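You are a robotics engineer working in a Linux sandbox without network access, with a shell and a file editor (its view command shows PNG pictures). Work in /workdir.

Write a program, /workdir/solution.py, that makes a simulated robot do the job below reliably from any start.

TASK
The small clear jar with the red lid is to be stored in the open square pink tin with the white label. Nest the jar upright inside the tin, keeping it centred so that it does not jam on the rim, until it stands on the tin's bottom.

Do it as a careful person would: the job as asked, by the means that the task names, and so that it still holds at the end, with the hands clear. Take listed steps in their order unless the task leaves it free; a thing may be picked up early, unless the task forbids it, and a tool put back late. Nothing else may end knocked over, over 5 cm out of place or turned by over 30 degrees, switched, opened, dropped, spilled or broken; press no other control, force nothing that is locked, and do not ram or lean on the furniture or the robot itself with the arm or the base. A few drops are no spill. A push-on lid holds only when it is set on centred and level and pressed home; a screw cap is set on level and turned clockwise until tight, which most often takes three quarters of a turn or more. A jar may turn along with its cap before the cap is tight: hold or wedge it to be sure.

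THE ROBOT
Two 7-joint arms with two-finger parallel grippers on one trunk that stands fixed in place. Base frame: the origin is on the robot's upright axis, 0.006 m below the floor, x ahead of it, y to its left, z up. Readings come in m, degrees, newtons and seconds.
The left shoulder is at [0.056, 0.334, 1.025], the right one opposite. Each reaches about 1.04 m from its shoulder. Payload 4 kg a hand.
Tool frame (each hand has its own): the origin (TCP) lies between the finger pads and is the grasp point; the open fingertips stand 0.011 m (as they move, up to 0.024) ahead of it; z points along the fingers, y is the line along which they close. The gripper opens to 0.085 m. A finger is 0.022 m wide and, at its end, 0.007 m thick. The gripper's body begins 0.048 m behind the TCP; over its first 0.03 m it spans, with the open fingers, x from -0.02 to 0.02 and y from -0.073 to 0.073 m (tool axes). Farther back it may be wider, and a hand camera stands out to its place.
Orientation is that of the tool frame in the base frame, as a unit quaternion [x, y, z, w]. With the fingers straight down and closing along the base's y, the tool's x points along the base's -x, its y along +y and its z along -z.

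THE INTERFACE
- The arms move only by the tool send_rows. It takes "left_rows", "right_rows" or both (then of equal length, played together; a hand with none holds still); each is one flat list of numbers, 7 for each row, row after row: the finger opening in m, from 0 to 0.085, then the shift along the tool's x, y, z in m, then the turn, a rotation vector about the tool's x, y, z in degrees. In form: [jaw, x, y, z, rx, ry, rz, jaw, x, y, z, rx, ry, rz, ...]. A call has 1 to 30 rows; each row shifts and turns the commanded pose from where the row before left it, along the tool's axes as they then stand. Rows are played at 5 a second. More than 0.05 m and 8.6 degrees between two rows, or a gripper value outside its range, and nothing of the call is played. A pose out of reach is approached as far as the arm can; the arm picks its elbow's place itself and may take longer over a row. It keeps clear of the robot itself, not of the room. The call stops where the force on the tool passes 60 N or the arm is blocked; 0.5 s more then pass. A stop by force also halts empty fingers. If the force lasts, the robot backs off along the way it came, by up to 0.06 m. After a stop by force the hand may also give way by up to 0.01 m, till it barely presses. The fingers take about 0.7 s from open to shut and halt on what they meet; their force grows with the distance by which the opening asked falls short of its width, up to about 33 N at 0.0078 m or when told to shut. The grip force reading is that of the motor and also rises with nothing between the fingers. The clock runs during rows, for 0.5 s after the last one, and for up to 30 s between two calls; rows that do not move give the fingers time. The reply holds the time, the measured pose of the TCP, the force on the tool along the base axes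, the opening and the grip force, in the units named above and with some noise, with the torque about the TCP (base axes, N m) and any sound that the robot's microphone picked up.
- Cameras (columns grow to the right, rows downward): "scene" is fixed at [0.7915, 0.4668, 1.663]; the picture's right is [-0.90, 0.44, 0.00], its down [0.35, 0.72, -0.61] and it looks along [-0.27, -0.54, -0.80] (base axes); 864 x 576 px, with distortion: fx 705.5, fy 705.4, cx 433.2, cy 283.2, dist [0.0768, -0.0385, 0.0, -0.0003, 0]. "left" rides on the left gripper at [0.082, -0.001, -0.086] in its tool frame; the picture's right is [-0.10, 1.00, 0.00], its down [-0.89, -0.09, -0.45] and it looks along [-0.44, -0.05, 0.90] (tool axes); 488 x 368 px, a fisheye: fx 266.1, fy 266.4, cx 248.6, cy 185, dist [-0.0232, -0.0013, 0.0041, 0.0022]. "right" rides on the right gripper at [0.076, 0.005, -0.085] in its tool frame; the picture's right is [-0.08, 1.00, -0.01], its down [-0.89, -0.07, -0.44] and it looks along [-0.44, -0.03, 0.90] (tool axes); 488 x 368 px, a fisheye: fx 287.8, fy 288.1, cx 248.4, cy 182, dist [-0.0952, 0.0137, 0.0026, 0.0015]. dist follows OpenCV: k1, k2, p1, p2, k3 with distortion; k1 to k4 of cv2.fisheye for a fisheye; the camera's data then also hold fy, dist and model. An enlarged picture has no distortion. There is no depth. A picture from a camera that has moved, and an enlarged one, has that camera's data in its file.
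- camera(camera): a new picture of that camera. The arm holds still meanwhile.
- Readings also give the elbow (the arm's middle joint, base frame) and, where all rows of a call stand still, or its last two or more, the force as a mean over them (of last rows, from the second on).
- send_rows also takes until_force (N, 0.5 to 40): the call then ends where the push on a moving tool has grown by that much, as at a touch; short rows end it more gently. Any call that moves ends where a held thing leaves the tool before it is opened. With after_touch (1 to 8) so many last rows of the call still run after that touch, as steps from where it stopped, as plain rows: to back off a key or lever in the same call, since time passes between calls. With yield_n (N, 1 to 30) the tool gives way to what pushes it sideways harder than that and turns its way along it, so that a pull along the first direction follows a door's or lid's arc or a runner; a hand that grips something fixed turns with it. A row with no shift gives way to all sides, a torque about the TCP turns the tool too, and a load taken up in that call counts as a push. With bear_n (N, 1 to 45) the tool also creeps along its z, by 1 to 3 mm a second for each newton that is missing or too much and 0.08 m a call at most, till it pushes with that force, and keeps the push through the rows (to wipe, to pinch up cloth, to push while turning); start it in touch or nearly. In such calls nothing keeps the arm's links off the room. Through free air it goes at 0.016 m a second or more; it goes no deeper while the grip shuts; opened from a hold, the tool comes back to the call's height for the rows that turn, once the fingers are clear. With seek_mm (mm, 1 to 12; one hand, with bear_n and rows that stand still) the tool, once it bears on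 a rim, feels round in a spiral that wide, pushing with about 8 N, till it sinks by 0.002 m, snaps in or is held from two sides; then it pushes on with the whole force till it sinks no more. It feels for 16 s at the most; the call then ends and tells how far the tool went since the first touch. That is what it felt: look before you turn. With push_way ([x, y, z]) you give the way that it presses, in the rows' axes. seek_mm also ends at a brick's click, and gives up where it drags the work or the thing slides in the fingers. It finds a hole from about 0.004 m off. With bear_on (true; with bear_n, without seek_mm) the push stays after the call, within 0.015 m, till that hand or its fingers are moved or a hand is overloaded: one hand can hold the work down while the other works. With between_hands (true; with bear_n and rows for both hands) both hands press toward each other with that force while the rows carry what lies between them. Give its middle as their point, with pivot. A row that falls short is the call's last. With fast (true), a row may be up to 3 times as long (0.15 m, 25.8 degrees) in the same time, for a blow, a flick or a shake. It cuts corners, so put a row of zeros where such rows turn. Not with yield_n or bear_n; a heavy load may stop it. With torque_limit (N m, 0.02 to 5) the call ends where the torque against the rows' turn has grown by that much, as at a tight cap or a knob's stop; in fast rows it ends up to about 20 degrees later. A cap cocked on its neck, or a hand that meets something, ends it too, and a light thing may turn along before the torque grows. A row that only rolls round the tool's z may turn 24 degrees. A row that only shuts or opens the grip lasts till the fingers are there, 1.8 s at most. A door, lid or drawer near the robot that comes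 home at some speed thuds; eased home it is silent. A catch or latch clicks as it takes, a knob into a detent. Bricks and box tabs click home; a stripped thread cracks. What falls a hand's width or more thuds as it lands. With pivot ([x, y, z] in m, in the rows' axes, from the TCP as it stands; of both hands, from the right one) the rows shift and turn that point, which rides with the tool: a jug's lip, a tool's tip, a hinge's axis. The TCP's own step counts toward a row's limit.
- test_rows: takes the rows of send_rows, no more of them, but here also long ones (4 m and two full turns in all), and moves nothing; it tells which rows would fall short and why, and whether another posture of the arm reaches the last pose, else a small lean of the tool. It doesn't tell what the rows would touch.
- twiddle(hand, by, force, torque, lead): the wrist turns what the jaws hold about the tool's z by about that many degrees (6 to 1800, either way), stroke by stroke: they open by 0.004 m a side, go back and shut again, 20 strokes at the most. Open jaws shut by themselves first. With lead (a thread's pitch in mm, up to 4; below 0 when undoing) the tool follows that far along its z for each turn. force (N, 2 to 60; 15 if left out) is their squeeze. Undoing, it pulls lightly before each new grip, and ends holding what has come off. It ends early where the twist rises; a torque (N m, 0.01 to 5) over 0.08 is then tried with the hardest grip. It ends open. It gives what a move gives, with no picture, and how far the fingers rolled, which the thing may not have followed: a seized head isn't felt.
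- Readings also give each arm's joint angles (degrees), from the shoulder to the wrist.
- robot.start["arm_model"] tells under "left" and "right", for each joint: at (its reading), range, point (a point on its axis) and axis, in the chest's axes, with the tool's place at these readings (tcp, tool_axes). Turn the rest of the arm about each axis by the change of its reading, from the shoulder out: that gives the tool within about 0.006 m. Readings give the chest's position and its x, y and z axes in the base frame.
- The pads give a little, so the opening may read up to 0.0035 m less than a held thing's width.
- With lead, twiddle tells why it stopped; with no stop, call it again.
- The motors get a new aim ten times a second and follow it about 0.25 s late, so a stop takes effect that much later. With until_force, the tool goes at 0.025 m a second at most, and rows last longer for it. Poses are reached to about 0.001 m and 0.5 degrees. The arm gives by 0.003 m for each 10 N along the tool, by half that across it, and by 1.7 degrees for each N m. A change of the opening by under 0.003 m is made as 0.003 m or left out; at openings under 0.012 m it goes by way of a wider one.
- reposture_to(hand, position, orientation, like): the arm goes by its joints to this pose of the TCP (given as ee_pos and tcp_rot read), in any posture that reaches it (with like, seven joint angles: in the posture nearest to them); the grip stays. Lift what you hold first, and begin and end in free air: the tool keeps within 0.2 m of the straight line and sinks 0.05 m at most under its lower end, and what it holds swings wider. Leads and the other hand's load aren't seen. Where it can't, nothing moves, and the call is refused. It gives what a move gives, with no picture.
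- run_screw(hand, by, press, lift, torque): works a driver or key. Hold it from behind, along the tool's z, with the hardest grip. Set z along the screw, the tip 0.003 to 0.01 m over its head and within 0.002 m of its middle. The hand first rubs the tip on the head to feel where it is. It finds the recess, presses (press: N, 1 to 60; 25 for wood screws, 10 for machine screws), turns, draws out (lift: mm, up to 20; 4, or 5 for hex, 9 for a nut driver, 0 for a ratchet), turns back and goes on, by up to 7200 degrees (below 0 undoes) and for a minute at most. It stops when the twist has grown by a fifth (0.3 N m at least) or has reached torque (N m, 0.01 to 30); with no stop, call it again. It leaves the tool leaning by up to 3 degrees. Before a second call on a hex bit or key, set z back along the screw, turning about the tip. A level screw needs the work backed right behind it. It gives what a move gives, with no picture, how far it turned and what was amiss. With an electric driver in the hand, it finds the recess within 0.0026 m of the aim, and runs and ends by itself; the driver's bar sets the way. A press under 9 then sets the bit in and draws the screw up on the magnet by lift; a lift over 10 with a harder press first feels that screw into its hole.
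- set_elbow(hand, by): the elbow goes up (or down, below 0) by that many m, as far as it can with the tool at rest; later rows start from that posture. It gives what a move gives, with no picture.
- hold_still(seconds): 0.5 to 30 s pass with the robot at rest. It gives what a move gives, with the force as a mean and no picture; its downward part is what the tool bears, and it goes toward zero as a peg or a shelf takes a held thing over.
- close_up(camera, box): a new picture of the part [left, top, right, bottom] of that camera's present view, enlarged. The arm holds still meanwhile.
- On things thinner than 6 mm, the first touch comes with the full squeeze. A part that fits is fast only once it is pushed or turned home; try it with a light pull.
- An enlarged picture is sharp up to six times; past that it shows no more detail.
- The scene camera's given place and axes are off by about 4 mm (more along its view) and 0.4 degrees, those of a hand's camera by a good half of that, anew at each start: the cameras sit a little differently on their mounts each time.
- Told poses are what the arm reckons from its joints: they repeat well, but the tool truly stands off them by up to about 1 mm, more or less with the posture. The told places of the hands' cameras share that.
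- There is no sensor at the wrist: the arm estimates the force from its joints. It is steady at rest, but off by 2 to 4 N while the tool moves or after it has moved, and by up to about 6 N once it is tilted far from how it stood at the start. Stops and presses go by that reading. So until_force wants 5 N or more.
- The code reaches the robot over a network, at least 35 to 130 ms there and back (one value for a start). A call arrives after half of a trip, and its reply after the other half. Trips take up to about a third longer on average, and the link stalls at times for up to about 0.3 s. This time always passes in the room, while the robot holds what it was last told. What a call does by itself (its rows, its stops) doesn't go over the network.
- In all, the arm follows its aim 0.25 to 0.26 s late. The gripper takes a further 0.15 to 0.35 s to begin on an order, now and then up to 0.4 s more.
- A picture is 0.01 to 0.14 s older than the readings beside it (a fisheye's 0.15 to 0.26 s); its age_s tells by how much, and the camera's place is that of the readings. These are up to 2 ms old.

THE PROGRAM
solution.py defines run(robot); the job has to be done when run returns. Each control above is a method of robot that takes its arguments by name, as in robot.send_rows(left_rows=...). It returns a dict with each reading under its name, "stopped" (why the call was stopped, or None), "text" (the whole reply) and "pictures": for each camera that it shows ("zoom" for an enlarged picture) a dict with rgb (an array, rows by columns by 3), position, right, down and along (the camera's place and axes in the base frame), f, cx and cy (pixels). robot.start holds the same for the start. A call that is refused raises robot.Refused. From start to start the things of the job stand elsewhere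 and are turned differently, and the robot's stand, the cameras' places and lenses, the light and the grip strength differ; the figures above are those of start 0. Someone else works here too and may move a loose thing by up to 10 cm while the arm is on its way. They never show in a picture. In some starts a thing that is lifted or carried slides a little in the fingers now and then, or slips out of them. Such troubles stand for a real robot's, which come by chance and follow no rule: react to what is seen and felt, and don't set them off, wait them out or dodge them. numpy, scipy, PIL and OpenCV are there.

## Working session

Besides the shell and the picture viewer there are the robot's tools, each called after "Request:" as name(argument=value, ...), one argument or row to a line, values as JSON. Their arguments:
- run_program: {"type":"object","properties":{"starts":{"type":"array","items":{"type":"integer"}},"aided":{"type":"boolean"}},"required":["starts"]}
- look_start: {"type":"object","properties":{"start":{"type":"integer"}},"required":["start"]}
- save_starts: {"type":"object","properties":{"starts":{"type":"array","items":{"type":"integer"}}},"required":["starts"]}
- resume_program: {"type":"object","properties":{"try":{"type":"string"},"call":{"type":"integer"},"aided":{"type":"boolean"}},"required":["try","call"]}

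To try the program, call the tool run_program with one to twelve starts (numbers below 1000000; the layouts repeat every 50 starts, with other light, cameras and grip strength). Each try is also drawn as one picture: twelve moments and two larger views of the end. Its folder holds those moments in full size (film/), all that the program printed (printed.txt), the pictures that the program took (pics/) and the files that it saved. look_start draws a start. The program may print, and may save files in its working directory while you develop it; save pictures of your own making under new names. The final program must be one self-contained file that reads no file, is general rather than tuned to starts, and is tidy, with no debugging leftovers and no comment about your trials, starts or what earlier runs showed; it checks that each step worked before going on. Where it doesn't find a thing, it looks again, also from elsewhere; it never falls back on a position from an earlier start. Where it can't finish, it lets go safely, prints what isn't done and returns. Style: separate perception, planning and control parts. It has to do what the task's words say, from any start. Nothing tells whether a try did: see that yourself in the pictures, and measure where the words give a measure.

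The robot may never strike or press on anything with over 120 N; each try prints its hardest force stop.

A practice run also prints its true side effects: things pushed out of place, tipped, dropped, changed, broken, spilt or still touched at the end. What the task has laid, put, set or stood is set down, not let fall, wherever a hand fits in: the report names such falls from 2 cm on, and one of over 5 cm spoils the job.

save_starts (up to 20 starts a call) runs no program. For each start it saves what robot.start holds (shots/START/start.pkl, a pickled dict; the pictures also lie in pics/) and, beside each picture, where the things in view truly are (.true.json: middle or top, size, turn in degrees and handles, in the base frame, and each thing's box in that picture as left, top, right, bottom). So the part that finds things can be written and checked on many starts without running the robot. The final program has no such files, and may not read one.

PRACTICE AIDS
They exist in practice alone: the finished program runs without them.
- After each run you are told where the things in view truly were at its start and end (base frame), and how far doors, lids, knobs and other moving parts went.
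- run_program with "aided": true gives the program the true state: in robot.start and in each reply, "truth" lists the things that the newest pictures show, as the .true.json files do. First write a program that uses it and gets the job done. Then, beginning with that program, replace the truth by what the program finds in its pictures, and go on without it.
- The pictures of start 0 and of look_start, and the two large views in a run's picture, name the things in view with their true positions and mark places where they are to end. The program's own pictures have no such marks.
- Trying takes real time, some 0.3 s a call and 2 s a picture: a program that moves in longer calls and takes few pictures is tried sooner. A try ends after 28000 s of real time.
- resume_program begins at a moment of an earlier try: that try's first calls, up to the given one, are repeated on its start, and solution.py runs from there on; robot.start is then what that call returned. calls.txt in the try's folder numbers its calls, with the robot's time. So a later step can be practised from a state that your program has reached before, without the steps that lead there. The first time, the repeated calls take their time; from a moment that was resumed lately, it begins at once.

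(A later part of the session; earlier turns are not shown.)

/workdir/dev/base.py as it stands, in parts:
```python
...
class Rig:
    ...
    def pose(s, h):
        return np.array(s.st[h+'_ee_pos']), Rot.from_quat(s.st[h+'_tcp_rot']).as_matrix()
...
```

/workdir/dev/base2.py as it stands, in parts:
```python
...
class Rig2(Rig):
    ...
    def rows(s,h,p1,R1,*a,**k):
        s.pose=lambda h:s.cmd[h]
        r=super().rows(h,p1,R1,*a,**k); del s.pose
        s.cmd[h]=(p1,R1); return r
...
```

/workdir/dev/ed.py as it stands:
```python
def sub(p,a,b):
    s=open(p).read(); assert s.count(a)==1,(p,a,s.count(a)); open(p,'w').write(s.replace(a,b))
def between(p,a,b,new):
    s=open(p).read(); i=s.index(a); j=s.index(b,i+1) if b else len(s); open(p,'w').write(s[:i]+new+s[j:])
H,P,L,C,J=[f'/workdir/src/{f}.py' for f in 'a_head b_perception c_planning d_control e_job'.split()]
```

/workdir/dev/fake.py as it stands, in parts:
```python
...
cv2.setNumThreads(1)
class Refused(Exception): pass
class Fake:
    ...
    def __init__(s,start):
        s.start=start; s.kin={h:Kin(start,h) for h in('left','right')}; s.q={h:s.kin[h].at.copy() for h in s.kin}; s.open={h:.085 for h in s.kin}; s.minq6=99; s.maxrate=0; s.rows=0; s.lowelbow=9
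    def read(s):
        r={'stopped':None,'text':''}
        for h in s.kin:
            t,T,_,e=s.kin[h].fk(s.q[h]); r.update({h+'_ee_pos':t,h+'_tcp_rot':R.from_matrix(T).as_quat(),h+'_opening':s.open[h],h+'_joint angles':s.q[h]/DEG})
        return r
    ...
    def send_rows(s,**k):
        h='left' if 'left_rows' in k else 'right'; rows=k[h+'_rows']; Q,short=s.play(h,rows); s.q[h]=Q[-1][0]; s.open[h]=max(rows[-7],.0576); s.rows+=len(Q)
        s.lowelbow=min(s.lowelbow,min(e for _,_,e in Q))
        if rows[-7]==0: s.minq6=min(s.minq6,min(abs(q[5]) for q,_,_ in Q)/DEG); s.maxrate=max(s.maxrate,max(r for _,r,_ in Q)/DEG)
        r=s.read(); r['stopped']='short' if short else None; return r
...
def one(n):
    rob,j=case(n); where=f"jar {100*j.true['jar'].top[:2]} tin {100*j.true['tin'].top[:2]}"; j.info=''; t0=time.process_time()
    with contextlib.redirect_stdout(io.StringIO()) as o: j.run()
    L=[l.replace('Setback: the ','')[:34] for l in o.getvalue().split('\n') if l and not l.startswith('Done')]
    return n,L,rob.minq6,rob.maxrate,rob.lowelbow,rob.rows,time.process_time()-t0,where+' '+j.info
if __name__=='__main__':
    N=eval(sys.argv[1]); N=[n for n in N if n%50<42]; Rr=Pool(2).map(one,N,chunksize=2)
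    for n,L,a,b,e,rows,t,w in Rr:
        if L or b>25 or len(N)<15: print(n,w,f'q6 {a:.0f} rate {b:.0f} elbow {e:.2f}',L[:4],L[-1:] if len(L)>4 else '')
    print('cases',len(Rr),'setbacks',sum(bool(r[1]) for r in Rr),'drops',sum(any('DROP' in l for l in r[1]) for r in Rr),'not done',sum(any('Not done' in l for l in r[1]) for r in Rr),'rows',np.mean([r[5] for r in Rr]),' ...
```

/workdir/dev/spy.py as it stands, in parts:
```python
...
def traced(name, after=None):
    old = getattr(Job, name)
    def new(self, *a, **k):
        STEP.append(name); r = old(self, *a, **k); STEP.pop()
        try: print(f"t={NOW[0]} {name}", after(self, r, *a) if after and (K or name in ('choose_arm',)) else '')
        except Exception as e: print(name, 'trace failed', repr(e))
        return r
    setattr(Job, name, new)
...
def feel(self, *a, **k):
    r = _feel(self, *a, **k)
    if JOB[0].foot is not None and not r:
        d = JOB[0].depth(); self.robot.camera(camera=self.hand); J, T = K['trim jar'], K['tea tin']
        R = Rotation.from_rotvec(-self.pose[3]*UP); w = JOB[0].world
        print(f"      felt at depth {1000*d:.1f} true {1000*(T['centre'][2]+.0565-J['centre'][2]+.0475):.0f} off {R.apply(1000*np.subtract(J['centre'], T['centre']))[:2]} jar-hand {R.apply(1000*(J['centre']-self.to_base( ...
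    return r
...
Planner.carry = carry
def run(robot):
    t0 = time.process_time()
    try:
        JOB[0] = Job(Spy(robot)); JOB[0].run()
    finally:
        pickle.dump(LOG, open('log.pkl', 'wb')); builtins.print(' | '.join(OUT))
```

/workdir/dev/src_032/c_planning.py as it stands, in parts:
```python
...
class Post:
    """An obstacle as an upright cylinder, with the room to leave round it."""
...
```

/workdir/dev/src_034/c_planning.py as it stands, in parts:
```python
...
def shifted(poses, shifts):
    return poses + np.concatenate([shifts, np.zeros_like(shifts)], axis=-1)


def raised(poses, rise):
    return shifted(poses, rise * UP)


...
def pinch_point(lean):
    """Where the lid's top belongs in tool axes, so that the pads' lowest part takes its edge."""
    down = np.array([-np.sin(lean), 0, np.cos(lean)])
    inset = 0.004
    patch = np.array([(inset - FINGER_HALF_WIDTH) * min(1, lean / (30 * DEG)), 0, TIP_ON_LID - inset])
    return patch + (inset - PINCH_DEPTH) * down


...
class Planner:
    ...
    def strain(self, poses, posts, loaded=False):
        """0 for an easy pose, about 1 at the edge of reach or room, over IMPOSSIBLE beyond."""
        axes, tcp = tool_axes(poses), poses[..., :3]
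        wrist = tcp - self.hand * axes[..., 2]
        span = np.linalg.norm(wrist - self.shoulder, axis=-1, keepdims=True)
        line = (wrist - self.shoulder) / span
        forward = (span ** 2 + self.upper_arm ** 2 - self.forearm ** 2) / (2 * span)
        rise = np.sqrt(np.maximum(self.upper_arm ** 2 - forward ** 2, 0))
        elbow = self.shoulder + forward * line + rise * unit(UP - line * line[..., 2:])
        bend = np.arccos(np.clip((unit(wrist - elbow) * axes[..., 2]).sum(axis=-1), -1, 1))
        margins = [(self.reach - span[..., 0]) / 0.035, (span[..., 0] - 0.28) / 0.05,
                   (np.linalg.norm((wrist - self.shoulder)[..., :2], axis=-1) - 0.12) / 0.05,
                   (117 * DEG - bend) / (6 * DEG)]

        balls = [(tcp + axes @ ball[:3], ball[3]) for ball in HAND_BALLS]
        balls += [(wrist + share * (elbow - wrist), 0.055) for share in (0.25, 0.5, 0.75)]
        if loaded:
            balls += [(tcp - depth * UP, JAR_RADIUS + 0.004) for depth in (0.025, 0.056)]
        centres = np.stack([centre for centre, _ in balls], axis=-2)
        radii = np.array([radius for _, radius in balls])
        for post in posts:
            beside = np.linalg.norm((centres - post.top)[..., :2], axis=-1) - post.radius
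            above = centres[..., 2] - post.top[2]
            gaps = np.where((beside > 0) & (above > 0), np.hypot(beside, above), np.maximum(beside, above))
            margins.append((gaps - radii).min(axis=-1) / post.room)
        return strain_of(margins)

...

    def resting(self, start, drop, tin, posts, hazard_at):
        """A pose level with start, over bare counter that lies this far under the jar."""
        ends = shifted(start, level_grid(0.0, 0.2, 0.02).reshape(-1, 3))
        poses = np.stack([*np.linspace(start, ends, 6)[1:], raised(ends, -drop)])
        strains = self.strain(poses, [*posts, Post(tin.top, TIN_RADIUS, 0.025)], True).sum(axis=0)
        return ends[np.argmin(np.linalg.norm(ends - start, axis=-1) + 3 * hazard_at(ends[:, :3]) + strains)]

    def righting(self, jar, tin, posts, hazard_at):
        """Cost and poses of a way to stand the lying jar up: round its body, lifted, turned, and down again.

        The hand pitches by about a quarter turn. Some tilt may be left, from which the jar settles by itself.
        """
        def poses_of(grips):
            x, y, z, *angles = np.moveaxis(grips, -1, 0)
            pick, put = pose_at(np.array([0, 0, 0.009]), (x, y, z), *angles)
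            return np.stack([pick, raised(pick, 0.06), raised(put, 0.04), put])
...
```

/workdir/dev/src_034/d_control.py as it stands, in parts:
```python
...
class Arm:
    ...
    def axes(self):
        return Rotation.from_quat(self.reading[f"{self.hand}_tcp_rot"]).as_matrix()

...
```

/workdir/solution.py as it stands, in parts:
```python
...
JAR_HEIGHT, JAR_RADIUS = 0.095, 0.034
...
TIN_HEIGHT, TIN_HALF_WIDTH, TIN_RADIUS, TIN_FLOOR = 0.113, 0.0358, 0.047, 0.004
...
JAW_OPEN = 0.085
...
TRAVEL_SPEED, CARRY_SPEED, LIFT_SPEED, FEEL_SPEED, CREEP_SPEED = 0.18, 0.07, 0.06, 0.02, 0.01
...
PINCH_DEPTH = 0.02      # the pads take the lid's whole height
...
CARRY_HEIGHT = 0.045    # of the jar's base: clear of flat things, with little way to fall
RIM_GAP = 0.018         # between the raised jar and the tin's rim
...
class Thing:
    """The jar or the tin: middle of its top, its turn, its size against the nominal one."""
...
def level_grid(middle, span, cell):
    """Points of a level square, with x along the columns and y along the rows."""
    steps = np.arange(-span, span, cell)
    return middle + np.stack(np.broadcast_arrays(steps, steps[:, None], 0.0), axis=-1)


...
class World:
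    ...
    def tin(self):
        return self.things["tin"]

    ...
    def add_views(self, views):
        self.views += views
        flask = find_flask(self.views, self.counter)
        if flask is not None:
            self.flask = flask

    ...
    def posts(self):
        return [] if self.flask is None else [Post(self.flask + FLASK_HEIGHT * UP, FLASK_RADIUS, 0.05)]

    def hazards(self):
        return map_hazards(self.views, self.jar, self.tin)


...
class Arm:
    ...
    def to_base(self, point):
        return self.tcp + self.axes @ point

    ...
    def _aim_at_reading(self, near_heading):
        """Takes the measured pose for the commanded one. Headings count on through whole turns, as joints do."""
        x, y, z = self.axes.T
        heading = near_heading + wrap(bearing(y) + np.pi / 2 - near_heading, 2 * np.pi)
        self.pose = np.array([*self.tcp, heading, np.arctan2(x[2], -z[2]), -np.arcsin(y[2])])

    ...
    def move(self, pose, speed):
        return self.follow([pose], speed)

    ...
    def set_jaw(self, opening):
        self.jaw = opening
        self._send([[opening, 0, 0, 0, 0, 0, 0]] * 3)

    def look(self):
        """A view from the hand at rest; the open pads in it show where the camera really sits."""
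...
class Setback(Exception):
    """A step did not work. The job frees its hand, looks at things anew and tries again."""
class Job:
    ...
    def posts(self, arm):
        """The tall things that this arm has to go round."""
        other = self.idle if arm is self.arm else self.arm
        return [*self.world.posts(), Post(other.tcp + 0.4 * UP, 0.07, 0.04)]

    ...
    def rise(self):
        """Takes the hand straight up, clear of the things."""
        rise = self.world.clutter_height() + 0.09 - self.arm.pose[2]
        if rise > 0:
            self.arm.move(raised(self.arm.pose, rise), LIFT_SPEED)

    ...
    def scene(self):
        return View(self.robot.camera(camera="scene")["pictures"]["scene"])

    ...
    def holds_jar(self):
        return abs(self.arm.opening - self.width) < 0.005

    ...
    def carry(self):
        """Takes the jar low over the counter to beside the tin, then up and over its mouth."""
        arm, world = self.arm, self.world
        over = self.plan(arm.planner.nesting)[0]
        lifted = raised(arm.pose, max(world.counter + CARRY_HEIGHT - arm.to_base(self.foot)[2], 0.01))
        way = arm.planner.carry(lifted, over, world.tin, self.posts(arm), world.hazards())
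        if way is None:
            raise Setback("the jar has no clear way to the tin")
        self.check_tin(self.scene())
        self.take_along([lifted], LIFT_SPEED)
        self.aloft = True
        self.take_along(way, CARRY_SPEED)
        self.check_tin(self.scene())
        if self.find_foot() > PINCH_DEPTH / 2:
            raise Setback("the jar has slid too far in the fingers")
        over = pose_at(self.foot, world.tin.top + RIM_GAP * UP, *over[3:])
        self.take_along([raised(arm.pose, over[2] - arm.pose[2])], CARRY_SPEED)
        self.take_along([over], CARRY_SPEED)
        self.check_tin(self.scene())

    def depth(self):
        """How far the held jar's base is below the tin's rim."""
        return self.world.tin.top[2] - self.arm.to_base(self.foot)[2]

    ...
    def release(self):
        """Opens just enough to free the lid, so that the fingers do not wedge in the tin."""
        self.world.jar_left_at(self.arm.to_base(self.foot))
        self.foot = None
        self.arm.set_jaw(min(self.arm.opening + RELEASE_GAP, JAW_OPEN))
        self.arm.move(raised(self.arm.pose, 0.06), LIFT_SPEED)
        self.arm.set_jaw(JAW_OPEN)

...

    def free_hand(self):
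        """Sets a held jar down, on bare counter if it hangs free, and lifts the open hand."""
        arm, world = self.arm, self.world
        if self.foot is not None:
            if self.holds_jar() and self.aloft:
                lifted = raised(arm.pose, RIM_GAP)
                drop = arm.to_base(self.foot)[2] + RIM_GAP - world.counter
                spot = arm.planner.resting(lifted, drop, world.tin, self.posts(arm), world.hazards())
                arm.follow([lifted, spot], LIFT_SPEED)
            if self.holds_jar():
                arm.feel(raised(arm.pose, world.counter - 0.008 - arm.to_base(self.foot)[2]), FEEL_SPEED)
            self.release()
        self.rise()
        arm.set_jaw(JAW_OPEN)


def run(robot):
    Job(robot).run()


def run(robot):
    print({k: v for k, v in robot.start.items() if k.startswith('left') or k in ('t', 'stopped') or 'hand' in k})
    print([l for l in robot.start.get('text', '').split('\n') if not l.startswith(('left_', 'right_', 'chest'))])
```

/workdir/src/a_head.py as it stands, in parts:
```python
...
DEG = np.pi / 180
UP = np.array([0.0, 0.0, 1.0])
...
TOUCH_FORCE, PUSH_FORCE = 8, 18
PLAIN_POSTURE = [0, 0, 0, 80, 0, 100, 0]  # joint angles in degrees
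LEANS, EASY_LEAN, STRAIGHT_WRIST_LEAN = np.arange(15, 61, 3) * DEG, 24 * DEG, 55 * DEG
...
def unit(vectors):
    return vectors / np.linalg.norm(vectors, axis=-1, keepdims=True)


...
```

Request:
resume_program(
  try="035_start34",
  call=52,
  aided=true,
)

```text
start 34: the program ran to its end; ended at 64 s after 0 calls; force stops 0; side effects: jar is still touched; picture: runs/040_start34/film.png
truly, at the start (base frame, m): trim jar middle [0.794, 0.238, 0.848], turned 42.0 degrees; tea tin middle [0.879, 0.079, 0.857], turned 88.0 degrees
truly, at the end (base frame, m): trim jar middle [0.849, 0.077, 0.977], turned 11.0 degrees; tea tin middle [0.884, -0.005, 0.857], turned 87.0 degrees; flask cup middle [0.956, 0.258, 1.032], turned 18.0 degrees; vacuum flask middle [0.956, 0.258, 0.927], turned 18.0 degrees; sponge middle [0.739, 0.155, 0.816]; enamel mug middle [1.07, 0.202, 0.84], turned -13.0 degrees; lid middle [0.941, -0.128, 0.809], turned 42.0 degrees; enamel mug middle [1.129, 0.095, 0.84], turned 102.0 degrees; teaspoon middle [0.75, -0.203, 0.807], turned -48.0 degrees; enamel mug middle [1.114, -0.094, 0.84], turned 111.0 degrees
{'stopped': None, 't': 63.9, 'left_ee_pos': [0.8419, 0.0832, 1.0236], 'left_tcp_rot': [0.839, -0.302, 0.426, 0.153], 'left_contact_force': [2.5, -1.4, -4.8], 'left_moment': [-0.02, -0.01, -0.07], 'left_opening': 0.0571, 'left_grasp_force': 39.4, 'left_joint angles': [-18.1, 66.5, -78.0, 63.6, -111.4, -36.7, 174.1], 'left_elbow': [0.4213, 0.4588, 1.198], "left joints allow a turn about the tool's z of": [0.0, -360.0]}
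['t: 63.9', "left joints allow a turn about the tool's z of: [0.0, -360.0]"]
```

Request:
resume_program(
  try="035_start34",
  call=53,
  aided=true,
)

```text
start 34: the program ran to its end; ended at 65 s after 0 calls; force stops 0; side effects: jar is still touched; picture: runs/041_start34/film.png
truly, at the start (base frame, m): trim jar middle [0.794, 0.238, 0.848], turned 42.0 degrees; tea tin middle [0.879, 0.079, 0.857], turned 88.0 degrees
truly, at the end (base frame, m): trim jar middle [0.863, 0.042, 0.976], turned 9.0 degrees; tea tin middle [0.884, -0.005, 0.857], turned 87.0 degrees; flask cup middle [0.956, 0.258, 1.032], turned 18.0 degrees; vacuum flask middle [0.956, 0.258, 0.927], turned 18.0 degrees; sponge middle [0.739, 0.155, 0.816]; lid middle [0.941, -0.128, 0.809], turned 42.0 degrees; enamel mug middle [1.07, 0.202, 0.84], turned -13.0 degrees; enamel mug middle [1.129, 0.095, 0.84], turned 102.0 degrees; enamel mug middle [1.114, -0.094, 0.84], turned 111.0 degrees; teaspoon middle [0.75, -0.203, 0.807], turned -48.0 degrees
{'stopped': None, 't': 65.4, 'left_ee_pos': [0.8565, 0.049, 1.0226], 'left_tcp_rot': [0.832, -0.316, 0.426, 0.161], 'left_contact_force': [2.4, -2.2, -4.9], 'left_moment': [-0.07, -0.07, 0.0], 'left_opening': 0.0571, 'left_grasp_force': 39.4, 'left_joint angles': [-12.3, 79.7, -103.4, 56.9, -86.8, -52.7, 174.5], 'left_elbow': [0.4613, 0.4308, 1.106], 'left hand out of reach, approached as far as the arm can': 'row 4 (row 4: joint 7 at its end (1 is at the shoulder); short by 0.011 m and 1.0 degrees)', "left joints allow a turn about the tool's z of": [0.0, -350.0]}
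['t: 65.4', 'left hand out of reach, approached as far as the arm can: row 4 (row 4: joint 7 at its end (1 is at the shoulder); short by 0.011 m and 1.0 degrees)', "left joints allow a turn about the tool's z of: [0.0, -350.0]"]
```

Request:
resume_program(
  try="035_start34",
  call=55,
  aided=true,
)

```text
start 34: the program ran to its end; ended at 68 s after 0 calls; force stops 0; side effects: jar is still touched; picture: runs/042_start34/film.png
truly, at the start (base frame, m): trim jar middle [0.794, 0.238, 0.848], turned 42.0 degrees; tea tin middle [0.879, 0.079, 0.857], turned 88.0 degrees
truly, at the end (base frame, m): trim jar middle [0.863, 0.042, 0.986], turned 9.0 degrees; tea tin middle [0.884, -0.005, 0.857], turned 87.0 degrees; flask cup middle [0.956, 0.258, 1.032], turned 18.0 degrees; vacuum flask middle [0.956, 0.258, 0.927], turned 18.0 degrees; sponge middle [0.739, 0.155, 0.816]; lid middle [0.941, -0.128, 0.809], turned 42.0 degrees; enamel mug middle [1.07, 0.202, 0.84], turned -13.0 degrees; enamel mug middle [1.129, 0.095, 0.84], turned 102.0 degrees; enamel mug middle [1.114, -0.094, 0.84], turned 111.0 degrees; teaspoon middle [0.75, -0.203, 0.807], turned -48.0 degrees
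{'stopped': None, 't': 67.6, 'left_ee_pos': [0.8561, 0.0489, 1.0322], 'left_tcp_rot': [0.832, -0.316, 0.427, 0.161], 'left_contact_force': [2.5, -2.2, -5.0], 'left_moment': [0.07, -0.13, -0.1], 'left_opening': 0.0571, 'left_grasp_force': 39.4, 'left_joint angles': [-12.1, 78.8, -103.6, 56.3, -87.5, -53.3, 174.9], 'left_elbow': [0.4603, 0.4288, 1.112], 'left hand out of reach, approached as far as the arm can': 'row 2 (row 2: joint 7 at its end (1 is at the shoulder); short by 0.009 m and 0.0 degrees)', "left joints allow a turn about the tool's z of": [0.0, -350.0]}
['t: 67.6', 'left hand out of reach, approached as far as the arm can: row 2 (row 2: joint 7 at its end (1 is at the shoulder); short by 0.009 m and 0.0 degrees)', "left joints allow a turn about the tool's z of: [0.0, -350.0]"]
```

Request:
resume_program(
  try="035_start34",
  call=58,
  aided=true,
)

```text
start 34: the program ran to its end; ended at 72 s after 0 calls; force stops 0; side effects: jar is still touched; picture: runs/043_start34/film.png
truly, at the start (base frame, m): trim jar middle [0.794, 0.238, 0.848], turned 42.0 degrees; tea tin middle [0.879, 0.079, 0.857], turned 88.0 degrees
truly, at the end (base frame, m): trim jar middle [0.863, 0.043, 0.961], turned 9.0 degrees; tea tin middle [0.884, -0.005, 0.857], turned 87.0 degrees; flask cup middle [0.956, 0.258, 1.032], turned 18.0 degrees; sponge middle [0.739, 0.155, 0.816]; vacuum flask middle [0.956, 0.258, 0.927], turned 18.0 degrees; lid middle [0.941, -0.128, 0.809], turned 42.0 degrees; enamel mug middle [1.07, 0.202, 0.84], turned -13.0 degrees; enamel mug middle [1.129, 0.095, 0.84], turned 102.0 degrees; teaspoon middle [0.75, -0.203, 0.807], turned -48.0 degrees; enamel mug middle [1.114, -0.094, 0.84], turned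 111.0 degrees
{'stopped': "stopped in row 4 (left hand): the force on the tool changed by as much as was asked; the commanded pose now lies on the row's line, as far along as the tool got", 't': 72.5, 'left_ee_pos': [0.856, 0.0494, 1.0068], 'left_tcp_rot': [0.832, -0.316, 0.427, 0.162], 'left_contact_force': [1.5, -2.5, -1.9], 'left_moment': [-0.03, -0.14, -0.02], 'left_opening': 0.0571, 'left_grasp_force': 39.4, 'left_joint angles': [-13.1, 80.5, -101.6, 58.6, -86.8, -50.6, 173.5], 'left_elbow': [0.4603, 0.4358, 1.1], "left joints allow a turn about the tool's z of": [0.0, -350.0], 'stopped in row 4 (left hand)': "the force on the tool changed by as much as was asked; the commanded pose now lies on the row's line, as far along as the tool got"}
['t: 72.5', "left joints allow a turn about the tool's z of: [0.0, -350.0]", "stopped in row 4 (left hand): the force on the tool changed by as much as was asked; the commanded pose now lies on the row's line, as far along as the tool got"]
```

```bash
cd /workdir/dev && python - <<'E'
from ed import *
sub(L,'''        bend = np.arccos(np.clip((unit(wrist - elbow) * axes[..., 2]).sum(axis=-1), -1, 1))
        margins = [(self.reach - span[..., 0]) / 0.035, (span[..., 0] - 0.28) / 0.05,
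                   (np.linalg.norm((wrist - self.shoulder)[..., :2], axis=-1) - 0.12) / 0.05,
                   (117 * DEG - bend) / (6 * DEG)]
''','''        forearm, side = unit(wrist - elbow), unit(np.cross(UP, line))
        on, aside, down = ((way * axes[..., 2]).sum(axis=-1) for way in (forearm, side, np.cross(side, forearm)))
        margins = [(self.reach - span[..., 0]) / 0.035, (span[..., 0] - 0.28) / 0.05,
                   (np.linalg.norm((wrist - self.shoulder)[..., :2], axis=-1) - 0.12) / 0.05,
                   (117 * DEG - np.arccos(np.clip(on, -1, 1))) / (6 * DEG),
                   np.hypot(aside, np.maximum(down, 0)) / np.sin(LEAST_BEND)]
''')
sub(H,'''PLAIN_POSTURE =''','''LEAST_BEND = 35 * DEG   # a wrist that is straighter, or bent straight up, may flip and run into a joint's end
PLAIN_POSTURE =''')
E
python - <<'E'
s=open('fake.py').read()
s=s.replace("if rows[-7]==0: s.minq6=min(s.minq6,min(abs(q[5]) for q,_,_ in Q)/DEG); s.maxrate","s.minq6=min(s.minq6,min(q[5] for q,_,_ in Q)/DEG)\n        if rows[-7]==0: s.maxrate")
s=s.replace("if L or b>25","if L or a<10 or b>25").replace("class Refused","exec(os.environ.get('SET',''),S.__dict__)\nclass Refused")
s=s.replace("'rows',","'q6',np.percentile([r[2] for r in Rr],[0,10,25,50]),'rows',")
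open('fake.py','w').write(s)
E
HARD="[l+50*k for l in (0,6,7,9,12,17,18,20,30,34,35,37,38,39) for k in range(4)]"
for b in 30 45; do echo == $b; SET="LEAST_BEND=$b*DEG" python fake.py "$HARD"; done
```

```text
== 30
6 jar [73.2 26.8] tin [87.1  1.5] l lean 45 od -0 q6 8 rate 10 elbow 1.24 [] 
56 jar [73.2 26.8] tin [92.2  4.8] l lean 51 od 1 q6 -5 rate 9 elbow 1.22 [] 
106 jar [73.2 26.8] tin [91.1  6.2] l lean 48 od 1 q6 3 rate 5 elbow 1.24 [] 
57 jar [76.9 28.6] tin [89.7  3.2] l lean 48 od 11 q6 9 rate 5 elbow 1.21 [] 
157 jar [68.1 32.1] tin [82.4  6.2] l lean 42 od 1 q6 10 rate 6 elbow 1.24 [] 
9 jar [67.9 31.6] tin [ 71.5 -13.2] r lean 45 od -2 q6 1 rate 9 elbow 1.22 [] 
109 jar [67.9 31.6] tin [ 76.3 -21.2] l lean 60 od 6 q6 -71 rate 12 elbow 1.14 [] 
159 jar [67.9 31.6] tin [64.7 -8.4] r lean 45 od -1 q6 -11 rate 8 elbow 1.21 [] 
62 jar [72.5 23.6] tin [ 79.7 -27. ] l lean 57 od -0 q6 -17 rate 8 elbow 1.19 [] 
168 jar [80.  30.4] tin [81.2 -9.6] l lean 51 od -3 q6 2 rate 3 elbow 1.19 [] 
70 jar [72.7 35.2] tin [ 79.6 -13.8] l lean 45 od 0 q6 7 rate 9 elbow 1.25 [] 
170 jar [78.3 28.3] tin [ 89.1 -16.4] l lean 60 od 0 q6 -25 rate 10 elbow 1.12 [] 
30 jar [79.4 21.5] tin [90.9 -2.7] l lean 54 od 2 q6 -2 rate 8 elbow 1.21 [] 
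130 jar [76.  26.8] tin [90.9 -2.7] l lean 54 od 2 q6 -12 rate 10 elbow 1.21 [] 
84 jar [79.4 23.8] tin [92.8 -0.4] l lean 60 od 4 q6 -15 rate 6 elbow 1.18 [] 
35 jar [76.4 28.7] tin [ 76.6 -12.3] l lean 45 od 2 q6 6 rate 7 elbow 1.24 [] 
135 jar [76.4 28.7] tin [ 83.7 -12.1] l lean 57 od 4 q6 -35 rate 9 elbow 1.19 [] 
185 jar [69.7 33.4] tin [ 76.6 -12.3] l lean 45 od 2 q6 4 rate 7 elbow 1.24 [] 
87 jar [64.5  2.9] tin [ 88.9 -31.7] r lean 51 od -2 q6 7 rate 11 elbow 1.22 [] 
38 jar [79.4 22.4] tin [ 80.  -12.4] r lean 51 od -1 q6 0 rate 10 elbow 1.21 [] 
88 jar [80.3 13.6] tin [ 80.  -12.4] r lean 42 od -0 q6 0 rate 5 elbow 1.23 [] 
138 jar [79.4 22.4] tin [ 73.5 -18.8] r lean 51 od -2 q6 -10 rate 5 elbow 1.21 [] 
188 jar [79.4 22.4] tin [ 71.2 -11.5] r lean 51 od -1 q6 -7 rate 11 elbow 1.20 [] 
39 jar [66.9  4.6] tin [86.4 -5.1] l lean 48 od 1 q6 1 rate 12 elbow 1.24 [] 
89 jar [66.9  4.6] tin [ 90.  -13.4] l lean 60 od -0 q6 -23 rate 8 elbow 1.18 [] 
cases 56 setbacks 0 drops 0 not done 0 q6 [-70.8 -13.9   0.5  12.9] rows 224.96428571428572 cpu 2.699920352196429 elbow [112.2 116.9 123.1]
== 45
56 jar [73.2 26.8] tin [92.2  4.8] l lean 51 od 1 q6 5 rate 4 elbow 1.23 [] 
57 jar [76.9 28.6] tin [89.7  3.2] l lean 48 od 11 q6 8 rate 8 elbow 1.21 [] 
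9 jar [67.9 31.6] tin [ 71.5 -13.2] l lean 48 od -1 q6 2 rate 11 elbow 1.21 [] 
59 jar [67.9 31.6] tin [77.9 -6.4] l lean 45 od -2 q6 10 rate 11 elbow 1.24 [] 
109 jar [67.9 31.6] tin [ 76.3 -21.2] l lean 60 od 6 q6 -29 rate 19 elbow 1.07 [] 
170 jar [78.3 28.3] tin [ 89.1 -16.4] l lean 60 od 0 q6 -11 rate 11 elbow 1.18 [] 
30 jar [79.4 21.5] tin [90.9 -2.7] r lean 60 od -3 q6 -1 rate 16 elbow 1.13 [] 
80 jar [79.4 29.8] tin [90.9 -2.7] l lean 54 od 2 q6 10 rate 16 elbow 1.14 [] 
130 jar [76.  26.8] tin [90.9 -2.7] r lean 60 od -3 q6 5 rate 18 elbow 1.12 [] 
84 jar [79.4 23.8] tin [92.8 -0.4] l lean 60 od 4 q6 -4 rate 6 elbow 1.18 [] 
135 jar [76.4 28.7] tin [ 83.7 -12.1] l lean 60 od 3 q6 -11 rate 5 elbow 1.17 [] 
38 jar [79.4 22.4] tin [ 80.  -12.4] r lean 51 od -1 q6 -3 rate 11 elbow 1.19 [] 
138 jar [79.4 22.4] tin [ 73.5 -18.8] r lean 51 od -2 q6 -9 rate 9 elbow 1.20 [] 
188 jar [79.4 22.4] tin [ 71.2 -11.5] r lean 48 od -1 q6 -6 rate 8 elbow 1.18 [] 
89 jar [66.9  4.6] tin [ 90.  -13.4] l lean 60 od -0 q6 -13 rate 11 elbow 1.18 [] 
189 jar [60.4  4.1] tin [86.4 -5.1] l lean 48 od 0 q6 4 rate 7 elbow 1.23 ['hand was held up on its way.'] 
cases 56 setbacks 1 drops 0 not done 0 q6 [-29.1  -4.8   9.3  20.8] rows 229.625 cpu 2.660152719214287 elbow [106.9 114.  122.8]
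```

```bash
cd /workdir/dev && python - <<'E'
s=open('fake.py').read()
s=s.replace("s.minq6=99;","s.minq6=99; s.end=0;").replace("        s.lowelbow=min","        if rows[-7]==0: s.end=max(s.end,max(np.abs(q[[4,6]]).max() for q,_,_ in Q)/DEG)\n        s.lowelbow=min")
s=s.replace("where+' '+j.info","where+' '+j.info,rob.end").replace("for n,L,a,b,e,rows,t,w in Rr","for n,L,a,b,e,rows,t,w,end in Rr").replace("if L or a<10 or b>25","if L or end>155").replace("elbow {e:.2f}'","elbow {e:.2f} end {end:.0f}'").replace("'rows',","'rate',np.percentile([r[3] for r in Rr],[50,90,100]),'end',np.percentile([r[-1] for r in Rr],[50,90,97]),'rows',")
open('fake.py','w').write(s)
E
HARD="[l+50*k for l in (7,9,12,18,20,30,34,35,38,39) for k in range(1,19)]"
for b in 0.0001 35; do echo == $b; SET="LEAST_BEND=$b*DEG" python fake.py "$HARD"; done
```

```text
== 0.0001
507 jar [79.7 36.4] tin [82.4  6.2] r lean 45 od -1 q6 -117 rate 17 elbow 0.95 end 175 ['hand was held up with the jar.'] 
709 jar [67.9 31.6] tin [ 63.4 -15.5] r lean 45 od 0 q6 -43 rate 21 elbow 1.18 end 167 [] 
80 jar [79.4 29.8] tin [90.9 -2.7] l lean 57 od 1 q6 -41 rate 17 elbow 1.15 end 174 [] 
280 jar [79.4 21.5] tin [96.5 -9.7] r lean 60 od -11 q6 -36 rate 8 elbow 1.16 end 105 ['hand cannot get at the things as t'] 
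330 jar [79.4 21.5] tin [99.3 -7.5] r lean 60 od -37 q6 -31 rate 8 elbow 1.12 end 58 ['hand cannot get at the things as t'] 
530 jar [86.1 24.9] tin [90.9 -2.7] l lean 57 od 1 q6 -67 rate 16 elbow 1.14 end 173 [] 
580 jar [85.2 24.1] tin [90.9 -2.7] l lean 57 od 1 q6 -101 rate 37 elbow 1.20 end 175 ['hand was held up with the jar.'] 
880 jar [81.3 28.3] tin [90.9 -2.7] l lean 54 od 2 q6 -101 rate 26 elbow 1.19 end 175 ['hand was held up with the jar.'] 
234 jar [79.4 23.8] tin [92.4  1.3] r lean 60 od -2 q6 -117 rate 30 elbow 0.99 end 175 ['hand was held up with the jar.'] 
788 jar [83.1 31.1] tin [ 80.  -12.4] l lean 57 od -3 q6 -3 rate 5 elbow 1.22 end 163 ['hand cannot get at the things as t'] 
489 jar [66.9  4.6] tin [ 85.  -14.3] l lean 54 od -0 q6 -34 rate 25 elbow 1.21 end 158 [] 
889 jar [67.7 13.9] tin [86.4 -5.1] l lean 48 od 1 q6 -44 rate 11 elbow 1.21 end 164 [] 
939 jar [66.9  4.6] tin [95.1 -7.7] r lean 54 od -43 q6 -39 rate 14 elbow 1.18 end 44 ['hand cannot get at the things as t'] 
cases 180 setbacks 8 drops 0 not done 0 q6 [-117.   -38.4  -20.5   -9.3] rate [ 8.3 17.  38.3] end [ 57.5 106.  170.3] rows 229.51666666666668 cpu 2.5904817963833335 elbow [ 95.1 114.5 121.3]
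== 35
559 jar [67.9 31.6] tin [ 79.6 -17.3] r lean 39 od -1 q6 -103 rate 11 elbow 1.02 end 175 ['hand was held up with the jar.'] 
218 jar [86.4 24.9] tin [ 87.7 -14.9] r lean 54 od -1 q6 -106 rate 31 elbow 1.15 end 175 ['hand was held up with the jar.'] 
280 jar [79.4 21.5] tin [96.5 -9.7] r lean 60 od -11 q6 -14 rate 21 elbow 1.11 end 154 ['hand cannot get at the things as t'] 
330 jar [79.4 21.5] tin [99.3 -7.5] r lean 60 od -37 q6 -12 rate 6 elbow 1.16 end 139 ['hand cannot get at the things as t'] 
834 jar [78.1 33.1] tin [87.9  7.9] l lean 51 od 1 q6 -42 rate 16 elbow 1.20 end 157 [] 
685 jar [76.4 28.7] tin [ 77.8 -20.9] r lean 24 od -0 q6 -117 rate 15 elbow 1.04 end 175 ['hand was held up with the jar.'] 
788 jar [83.1 31.1] tin [ 80.  -12.4] l lean 57 od -3 q6 -5 rate 12 elbow 1.14 end 79 ['hand cannot get at the things as t'] 
439 jar [66.9  4.6] tin [94.2 -7.5] l lean 60 od 2 q6 -41 rate 24 elbow 1.15 end 169 [] 
939 jar [66.9  4.6] tin [95.1 -7.7] r lean 54 od -37 q6 -21 rate 9 elbow 1.20 end 89 ['hand cannot get at the things as t'] 
cases 180 setbacks 7 drops 0 not done 0 q6 [-117.   -13.    -0.5   14.7] rate [ 7.7 12.2 30.8] end [ 81.6 123.  150.3] rows 238.01111111111112 cpu 3.175605753827779 elbow [101.6 112.5 121. ]
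```

```bash
cd /workdir/dev && cp src_034/c_planning.py /tmp/c034.py && python - <<'E'
from ed import *
between(L,'        forearm, side = unit','\n        balls = [','''        bend = np.arccos(np.clip((unit(wrist - elbow) * axes[..., 2]).sum(axis=-1), -1, 1))
        margins = [(self.reach - span[..., 0]) / 0.035, (span[..., 0] - 0.28) / 0.05,
                   (np.linalg.norm((wrist - self.shoulder)[..., :2], axis=-1) - 0.12) / 0.05,
                   (117 * DEG - bend) / (6 * DEG)]
''')
between(H,'LEAST_BEND','PLAIN_POSTURE','')
between(L,'    def resting(','    def righting(','''    def resting(self, start, drop, tin, posts, hazard_at, tried):
        """A pose level with start, over bare counter that lies this far under the jar, and away from those tried."""
        ends = shifted(start, level_grid(0.0, 0.2, 0.02).reshape(-1, 3))
        poses = np.stack([*np.linspace(start, ends, 6)[1:], raised(ends, -drop)])
        costs = self.strain(poses, [*posts, Post(tin.top, TIN_RADIUS, 0.025)], True).sum(axis=0)
        costs += 3 * hazard_at(ends[:, :3]) + sum(2 * (np.linalg.norm(ends - end, axis=-1) < 0.09) for end in tried)
        return ends[np.argmin(costs + np.linalg.norm(ends - start, axis=-1))]

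''')
between(J,'    def free_hand(','\n\ndef run(','''    def free_hand(self):
        """Sets a held jar down, on bare counter if it hangs free, and lifts the open hand."""
        if self.foot is not None:
            if not (self.aloft and self.set_aside()):
                self.touch_down()
            self.release()
        self.rise()
        self.arm.set_jaw(JAW_OPEN)

    def set_aside(self):
        """Stands the held jar on the counter, at another spot if it does not get down at one."""
        arm, world = self.arm, self.world
        height, hazard_at, spots = arm.pose[2] + RIM_GAP, world.hazards(), []
        while self.holds_jar() and len(spots) < 6:
            arm.move(raised(arm.pose, height - arm.pose[2]), LIFT_SPEED)
            spots.append(arm.planner.resting(arm.pose, self.clearance(), world.tin, self.posts(arm), hazard_at, spots))
            if arm.move(spots[-1], LIFT_SPEED) and self.touch_down():
                return True
        return False

    def touch_down(self):
        """Lowers the held jar until it stands on something. True if that is the counter."""
        if self.holds_jar():
            self.arm.feel(raised(self.arm.pose, -0.008 - self.clearance()), FEEL_SPEED)
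        return self.clearance() < PINCH_DEPTH
''')
sub(J,'''    def depth(self):
''','''    def clearance(self):
        """How far the held jar's base is above the counter."""
        return self.arm.to_base(self.foot)[2] - self.world.counter

    def depth(self):
''')
sub(J,"max(world.counter + CARRY_HEIGHT - arm.to_base(self.foot)[2], 0.01)","max(CARRY_HEIGHT - self.clearance(), 0.01)")
E
diff /tmp/c034.py ../src/c_planning.py; cat perch.py flip.py; cat >> spy.py <<'E'
import sys
COV = set()
def _line(code, n):
    if code.co_filename.endswith('solution.py'): COV.add(n)
    return sys.monitoring.DISABLE
sys.monitoring.use_tool_id(1, 'cov'); sys.monitoring.register_callback(1, sys.monitoring.events.LINE, _line); sys.monitoring.set_events(1, sys.monitoring.events.LINE)
_run0 = run
def run(robot):
    try: _run0(robot)
    finally: open('cov.txt', 'w').write(' '.join(map(str, sorted(COV))))
E
cat > stage34.py <<'E'
_init = Job.__init__
def init(self, robot):
    _init(self, robot); w = self.world
    self.arm._aim_at_reading(-0.6); self.idle._aim_at_reading(-1.0); self.arm.jaw = 0.0
    w.counter = 0.8005; w.things = {'tin': Thing(np.array([0.884, -0.005, 0.9135]), 87*DEG), 'jar': Thing(np.array([0.794, 0.238, 0.8955]))}
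    w.add_views([self.scene(), self.arm.look()]); w.flask = np.array([0.956, 0.258, 0.8])
    self.lean = self.arm.pose[4]; self.jar_axis = -JAR_HEIGHT*UP @ self.arm.axes; self.foot = pinch_point(self.lean) + self.jar_axis
    self.width, self.aloft = 0.0572, True
Job.__init__ = init
_attempt = Job.attempt; FIRST = [1]
def attempt(self):
    if FIRST: FIRST.clear(); raise Setback('staged hold-up')
    _attempt(self)
Job.attempt = attempt
traced('touch_down', lambda j, r: f"{r} {j.arm.tcp*100} {j.arm.joints/DEG}")
E
cd ..; cat dev/build.sh; sh dev/build.sh dev/spy.py dev/stage34.py
```

```text
182,183c182,183
<     def resting(self, start, drop, tin, posts, hazard_at):
<         """A pose level with start, over bare counter that lies this far under the jar."""
---
>     def resting(self, start, drop, tin, posts, hazard_at, tried):
>         """A pose level with start, over bare counter that lies this far under the jar, and away from those tried."""
186,187c186,188
<         strains = self.strain(poses, [*posts, Post(tin.top, TIN_RADIUS, 0.025)], True).sum(axis=0)
<         return ends[np.argmin(np.linalg.norm(ends - start, axis=-1) + 3 * hazard_at(ends[:, :3]) + strains)]
---
>         costs = self.strain(poses, [*posts, Post(tin.top, TIN_RADIUS, 0.025)], True).sum(axis=0)
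>         costs += 3 * hazard_at(ends[:, :3]) + sum(2 * (np.linalg.norm(ends - end, axis=-1) < 0.09) for end in tried)
>         return ends[np.argmin(costs + np.linalg.norm(ends - start, axis=-1))]


_pn = Job.passes_neck
def pn(self, *a):
    """test: leave the jar perched on the ledge"""
    r = _pn(self, *a)
    if not r and not hasattr(self, 'once') and abs((K['trim jar']['yaw']-K['tea tin']['yaw']) % 18 - 9) > 4:
        self.once = 1; self.aloft = False
        raise Setback('PERCHED')
    return r
Job.passes_neck = pn

# ---- development injection: draw both arms in from wherever they are ----
def flip(self):
    for a in (self.arm, self.idle):
        q = a.joints/DEG; a._aim_at_reading(a.direction); self.draw_in(a); OUT.append(f"{q} -> {a.joints/DEG}")
Job.run = flip
#!/bin/sh
cd /workdir
cat src/a_head.py src/b_perception.py src/c_planning.py src/d_control.py src/e_job.py "$@" > solution.py
python3 -c "import ast;ast.parse(open('solution.py').read())" && wc -l solution.py
1463 solution.py
```

Request:
resume_program(
  try="035_start34",
  call=54,
  aided=true,
)

```text
start 34: the program crashed; ended at 92 s after 20 calls; force stops 0; side effects: none; picture: runs/044_start34/film.png
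truly, at the start (base frame, m): trim jar middle [0.794, 0.238, 0.848], turned 42.0 degrees; tea tin middle [0.879, 0.079, 0.857], turned 88.0 degrees
truly, at the end (base frame, m): trim jar middle [0.782, 0.023, 0.848], turned 9.0 degrees; tea tin middle [0.884, -0.005, 0.857], turned 87.0 degrees; sponge middle [0.739, 0.155, 0.816]; flask cup middle [0.956, 0.258, 1.032], turned 18.0 degrees; lid middle [0.941, -0.128, 0.809], turned 42.0 degrees; vacuum flask middle [0.956, 0.258, 0.927], turned 18.0 degrees; teaspoon middle [0.75, -0.203, 0.807], turned -48.0 degrees; enamel mug middle [1.07, 0.202, 0.84], turned -13.0 degrees; enamel mug middle [1.129, 0.095, 0.84], turned 102.0 degrees; enamel mug middle [1.114, -0.094, 0.84], turned 111.0 degrees
68s :staged hold-up. h=129 r=53 | ** t=68.8 trim jar moved [ 0.  1. 10.] since t=67.7
Traceback (most recent call last):
  File "solution.py", line 1447, in run
    try: _run0(robot)
         ~~~~~^^^^^^^
  File "solution.py", line 1436, in run
    JOB[0] = Job(Spy(robot)); JOB[0].run()
                              ~~~~~~~~~~^^
  File "solution.py", line 966, in run
    self.attempt()
    ~~~~~~~~~~~~^^
  File "solution.py", line 1461, in attempt
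    _attempt(self)
    ~~~~~~~~^^^^^^
  File "solution.py", line 980, in attempt
    self.locate()
    ~~~~~~~~~~~^^
  File "solution.py", line 1048, in locate
    self.lean = self.choose_arm(Planner.lean)[1]
                ~~~~~~~~~~~~~~~^^^^^^^^^^^^^^
  File "solution.py", line 1390, in new
    STEP.append(name); r = old(self, *a, **k); STEP.pop()
                           ~~~^^^^^^^^^^^^^^^
  File "solution.py", line 1070, in choose_arm
    self.ready_arms([world.jar.top, world.tin.top])
    ~~~~~~~~~~~~~~~^^^^^^^^^^^^^^^^^^^^^^^^^^^^^^^^
  File "solution.py", line 1075, in ready_arms
    parking = self.idle.planner.parking(self.robot.start["pictures"]["scene"]["position"], targets)
                                        ~~~~~~~~~~~~~~~~~~~~~~~~~~~~^^^^^^^^^
KeyError: 'scene'
```

```bash
cd /workdir && sed -i "s/    _init(self, robot); w = self.world/    _init(self, robot); w = self.world; robot.start['pictures'] = robot.camera(camera='scene')['pictures']/" dev/stage34.py && sh dev/build.sh dev/spy.py dev/stage34.py
```

```text
1463 solution.py
```

Request:
resume_program(
  try="035_start34",
  call=54,
  aided=true,
)

```text
start 34: the program ran to its end; ended at 169 s after 83 calls; force stops 0; side effects: none; picture: runs/045_start34/film.png
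truly, at the start (base frame, m): trim jar middle [0.794, 0.238, 0.848], turned 42.0 degrees; tea tin middle [0.879, 0.079, 0.857], turned 88.0 degrees
truly, at the end (base frame, m): trim jar middle [0.882, -0.007, 0.852], turned 24.0 degrees; tea tin middle [0.882, -0.007, 0.857], turned 85.0 degrees; lid middle [0.941, -0.128, 0.809], turned 42.0 degrees; teaspoon middle [0.75, -0.203, 0.807], turned -48.0 degrees; sponge middle [0.739, 0.155, 0.816]; enamel mug middle [1.114, -0.094, 0.84], turned 111.0 degrees; flask cup middle [0.956, 0.258, 1.032], turned 18.0 degrees; vacuum flask middle [0.956, 0.258, 0.927], turned 18.0 degrees; enamel mug middle [1.129, 0.095, 0.84], turned 102.0 degrees; enamel mug middle [1.07, 0.202, 0.84], turned -13.0 degrees; kettle lid middle [1.092, -0.362, 1.015], turned to -0.0 degrees (shut 0.0, open 82.0); kettle middle [1.102, -0.388, 0.914], turned -69.0 degrees; kettle base middle [1.091, -0.359, 0.812], turned -69.0 degrees; lunch box lid middle [0.849, -0.486, 0.867], turned to -0.0 degrees (shut 0.0, open 105.0)
truly, parts that move: kettle lid turns from 0 (shut) to 82 (open) degrees: -0 at the start, -0 to -0 on the way, -0 at the end; lunch box lid turns from 0 (shut) to 105 (open) degrees: -0 at the start, -0 to -0 on the way, -0 at the end
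68s :staged hold-up. h=129 r=53 | ** t=68.9 trim jar moved [0. 0. 9.] since t=67.7 | Done: the jar stands upright on the tin's bottom.
```

```bash
cd /workdir && cat $(ls -d runs/*_start34 | tail -1)/trace.txt | cut -c1-220
```

```text
      re-aim, tracking error [0. 0. 0.] q=[ -12.3   79.6 -103.4   56.9  -86.8  -52.7  174.6]
      re-aim, tracking error [0. 0. 0.] q=[-27.9  -3.   25.8  82.1   1.2 100.6  -1. ]
Setback: staged hold-up.
   ** t=68.9 trim jar moved [0. 0. 9.] since t=67.7
   t=68.9 F=[2.5, -1.8, -4.5] o=0.0571 left hand out of reach, approached as far as the arm can: row 2 (row 2: joint 7 at its end (1 is at the shoulder)
      re-aim, tracking error [-0.7  0.  -9.9] q=[ -12.1   78.9 -103.6   56.4  -87.4  -53.2  174.8]
   t=80.7 F=[1.5, -1.9, -3.0] o=0.0571 stopped in row 7 (left hand): force
   t=81.9 F=[1.8, -2.0, -2.8] o=0.0571 stopped in row 2 (left hand): force
      felt at depth 113.3 true 113 off [-94.  -46.3] jar-hand [ 0.5 -0.3] tin-est [0. 0.] tilt 0 0 relyaw 11 tinyaw 87.0 head -41.7 lean 54.5
t=81.9 touch_down True [77.6  2.9 89.4] [-19.3  86.3 -91.2  83.6 -65.7 -42.9 145.3]
t=86.8 release 
t=92.2 survey jar err [1.2 2.  0.5] s=1.0000 tilt 0 tin err [2.5 1.  0.5] s=1.0000 yaw 3.0 flask [95.4 24. ] [0.956, 0.258, 1.032]
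      re-aim, tracking error [-0.5 -0.5 -0.3] q=[ -3.4  -2.3  -2.1  81.5  -0.1 100.7   1.5]
t=103.0 draw_in right [ -3.4  -2.3  -2.1  81.5  -0.1 100.7   1.5] 0
t=103.0 choose_arm right cost 1.1 park 55
t=107.8 fit tin err [-0.4 -0.3  0.5] s=1.0000 yaw 0.4
t=111.0 fit tin err [-0.2 -0.2  0.3] s=1.0000 yaw 0.3
t=111.0 measure tin err [-0.1 -0.1  0.1] s=1.0015 yaw 0.3 cam 0.72 [ 0.   1.  -4.5]
t=114.5 fit jar err [-0.2  0.2 -0.8] s=1.0000 tilt 0
t=117.8 fit jar err [-0.8 -0.3 -0.1] s=1.0000 tilt 0
t=117.8 measure jar err [-1.  -0.3  0.7] s=0.9949 tilt 0 cam 0.72 [ 0.   1.  -4.5]
t=121.6 fit jar err [-0.9 -0.5  0.9] s=0.9949 tilt 0
t=124.8 fit jar err [-0.6 -0.2  0.5] s=0.9949 tilt 0
t=128.7 grasp 
t=136.2 fit jar err [-0.5 -0.4  0.6] s=0.9949 tilt 0
t=136.2 find_foot off [ 0.1 -0.1 -1. ] lean 51 o=0.0571 g=39.1 q=[-0.3, 51.4, -29.3, 75.1, -16.0, 13.1, 48.3]
t=141.1 carry 
t=142.3 fit jar err [-0.6  0.3  0.6] s=0.9949 tilt 0
t=142.3 find_foot off [ 0.1 -0.  -1.2] lean 51 o=0.0571 g=39.3 q=[8.8, 56.3, -17.0, 43.1, -13.0, 36.0, 35.7]
t=148.9 enter_tin depth 28.4 offdiag -1
      re-aim, tracking error [0.5 0.7 7.7] q=[  6.3  61.8 -21.8  51.6 -13.7  23.1  42.2]
      felt at depth 79.7 true 81 off [0. 0.] jar-hand [-0.9  0.2] tin-est [ 0.2 -0. ] tilt 0 0 relyaw 9 tinyaw 86.0 head 40.6 lean 51.5
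t=155.3 lower depth 79.8 FALL 28
      re-aim, tracking error [-0.1  0.  -9.8] q=[  7.6  58.6 -19.2  47.6 -13.1  29.9  38.3]
t=163.9 release 
t=166.8 fit jar err [-0.7 -0.1  0.4] s=0.9949 tilt 0
t=166.8 fit tin err [-0.6  0.  -0.2] s=1.0015 yaw 0.4
t=166.8 seat over nested -0.3
Done: the jar stands upright on the tin's bottom.
```

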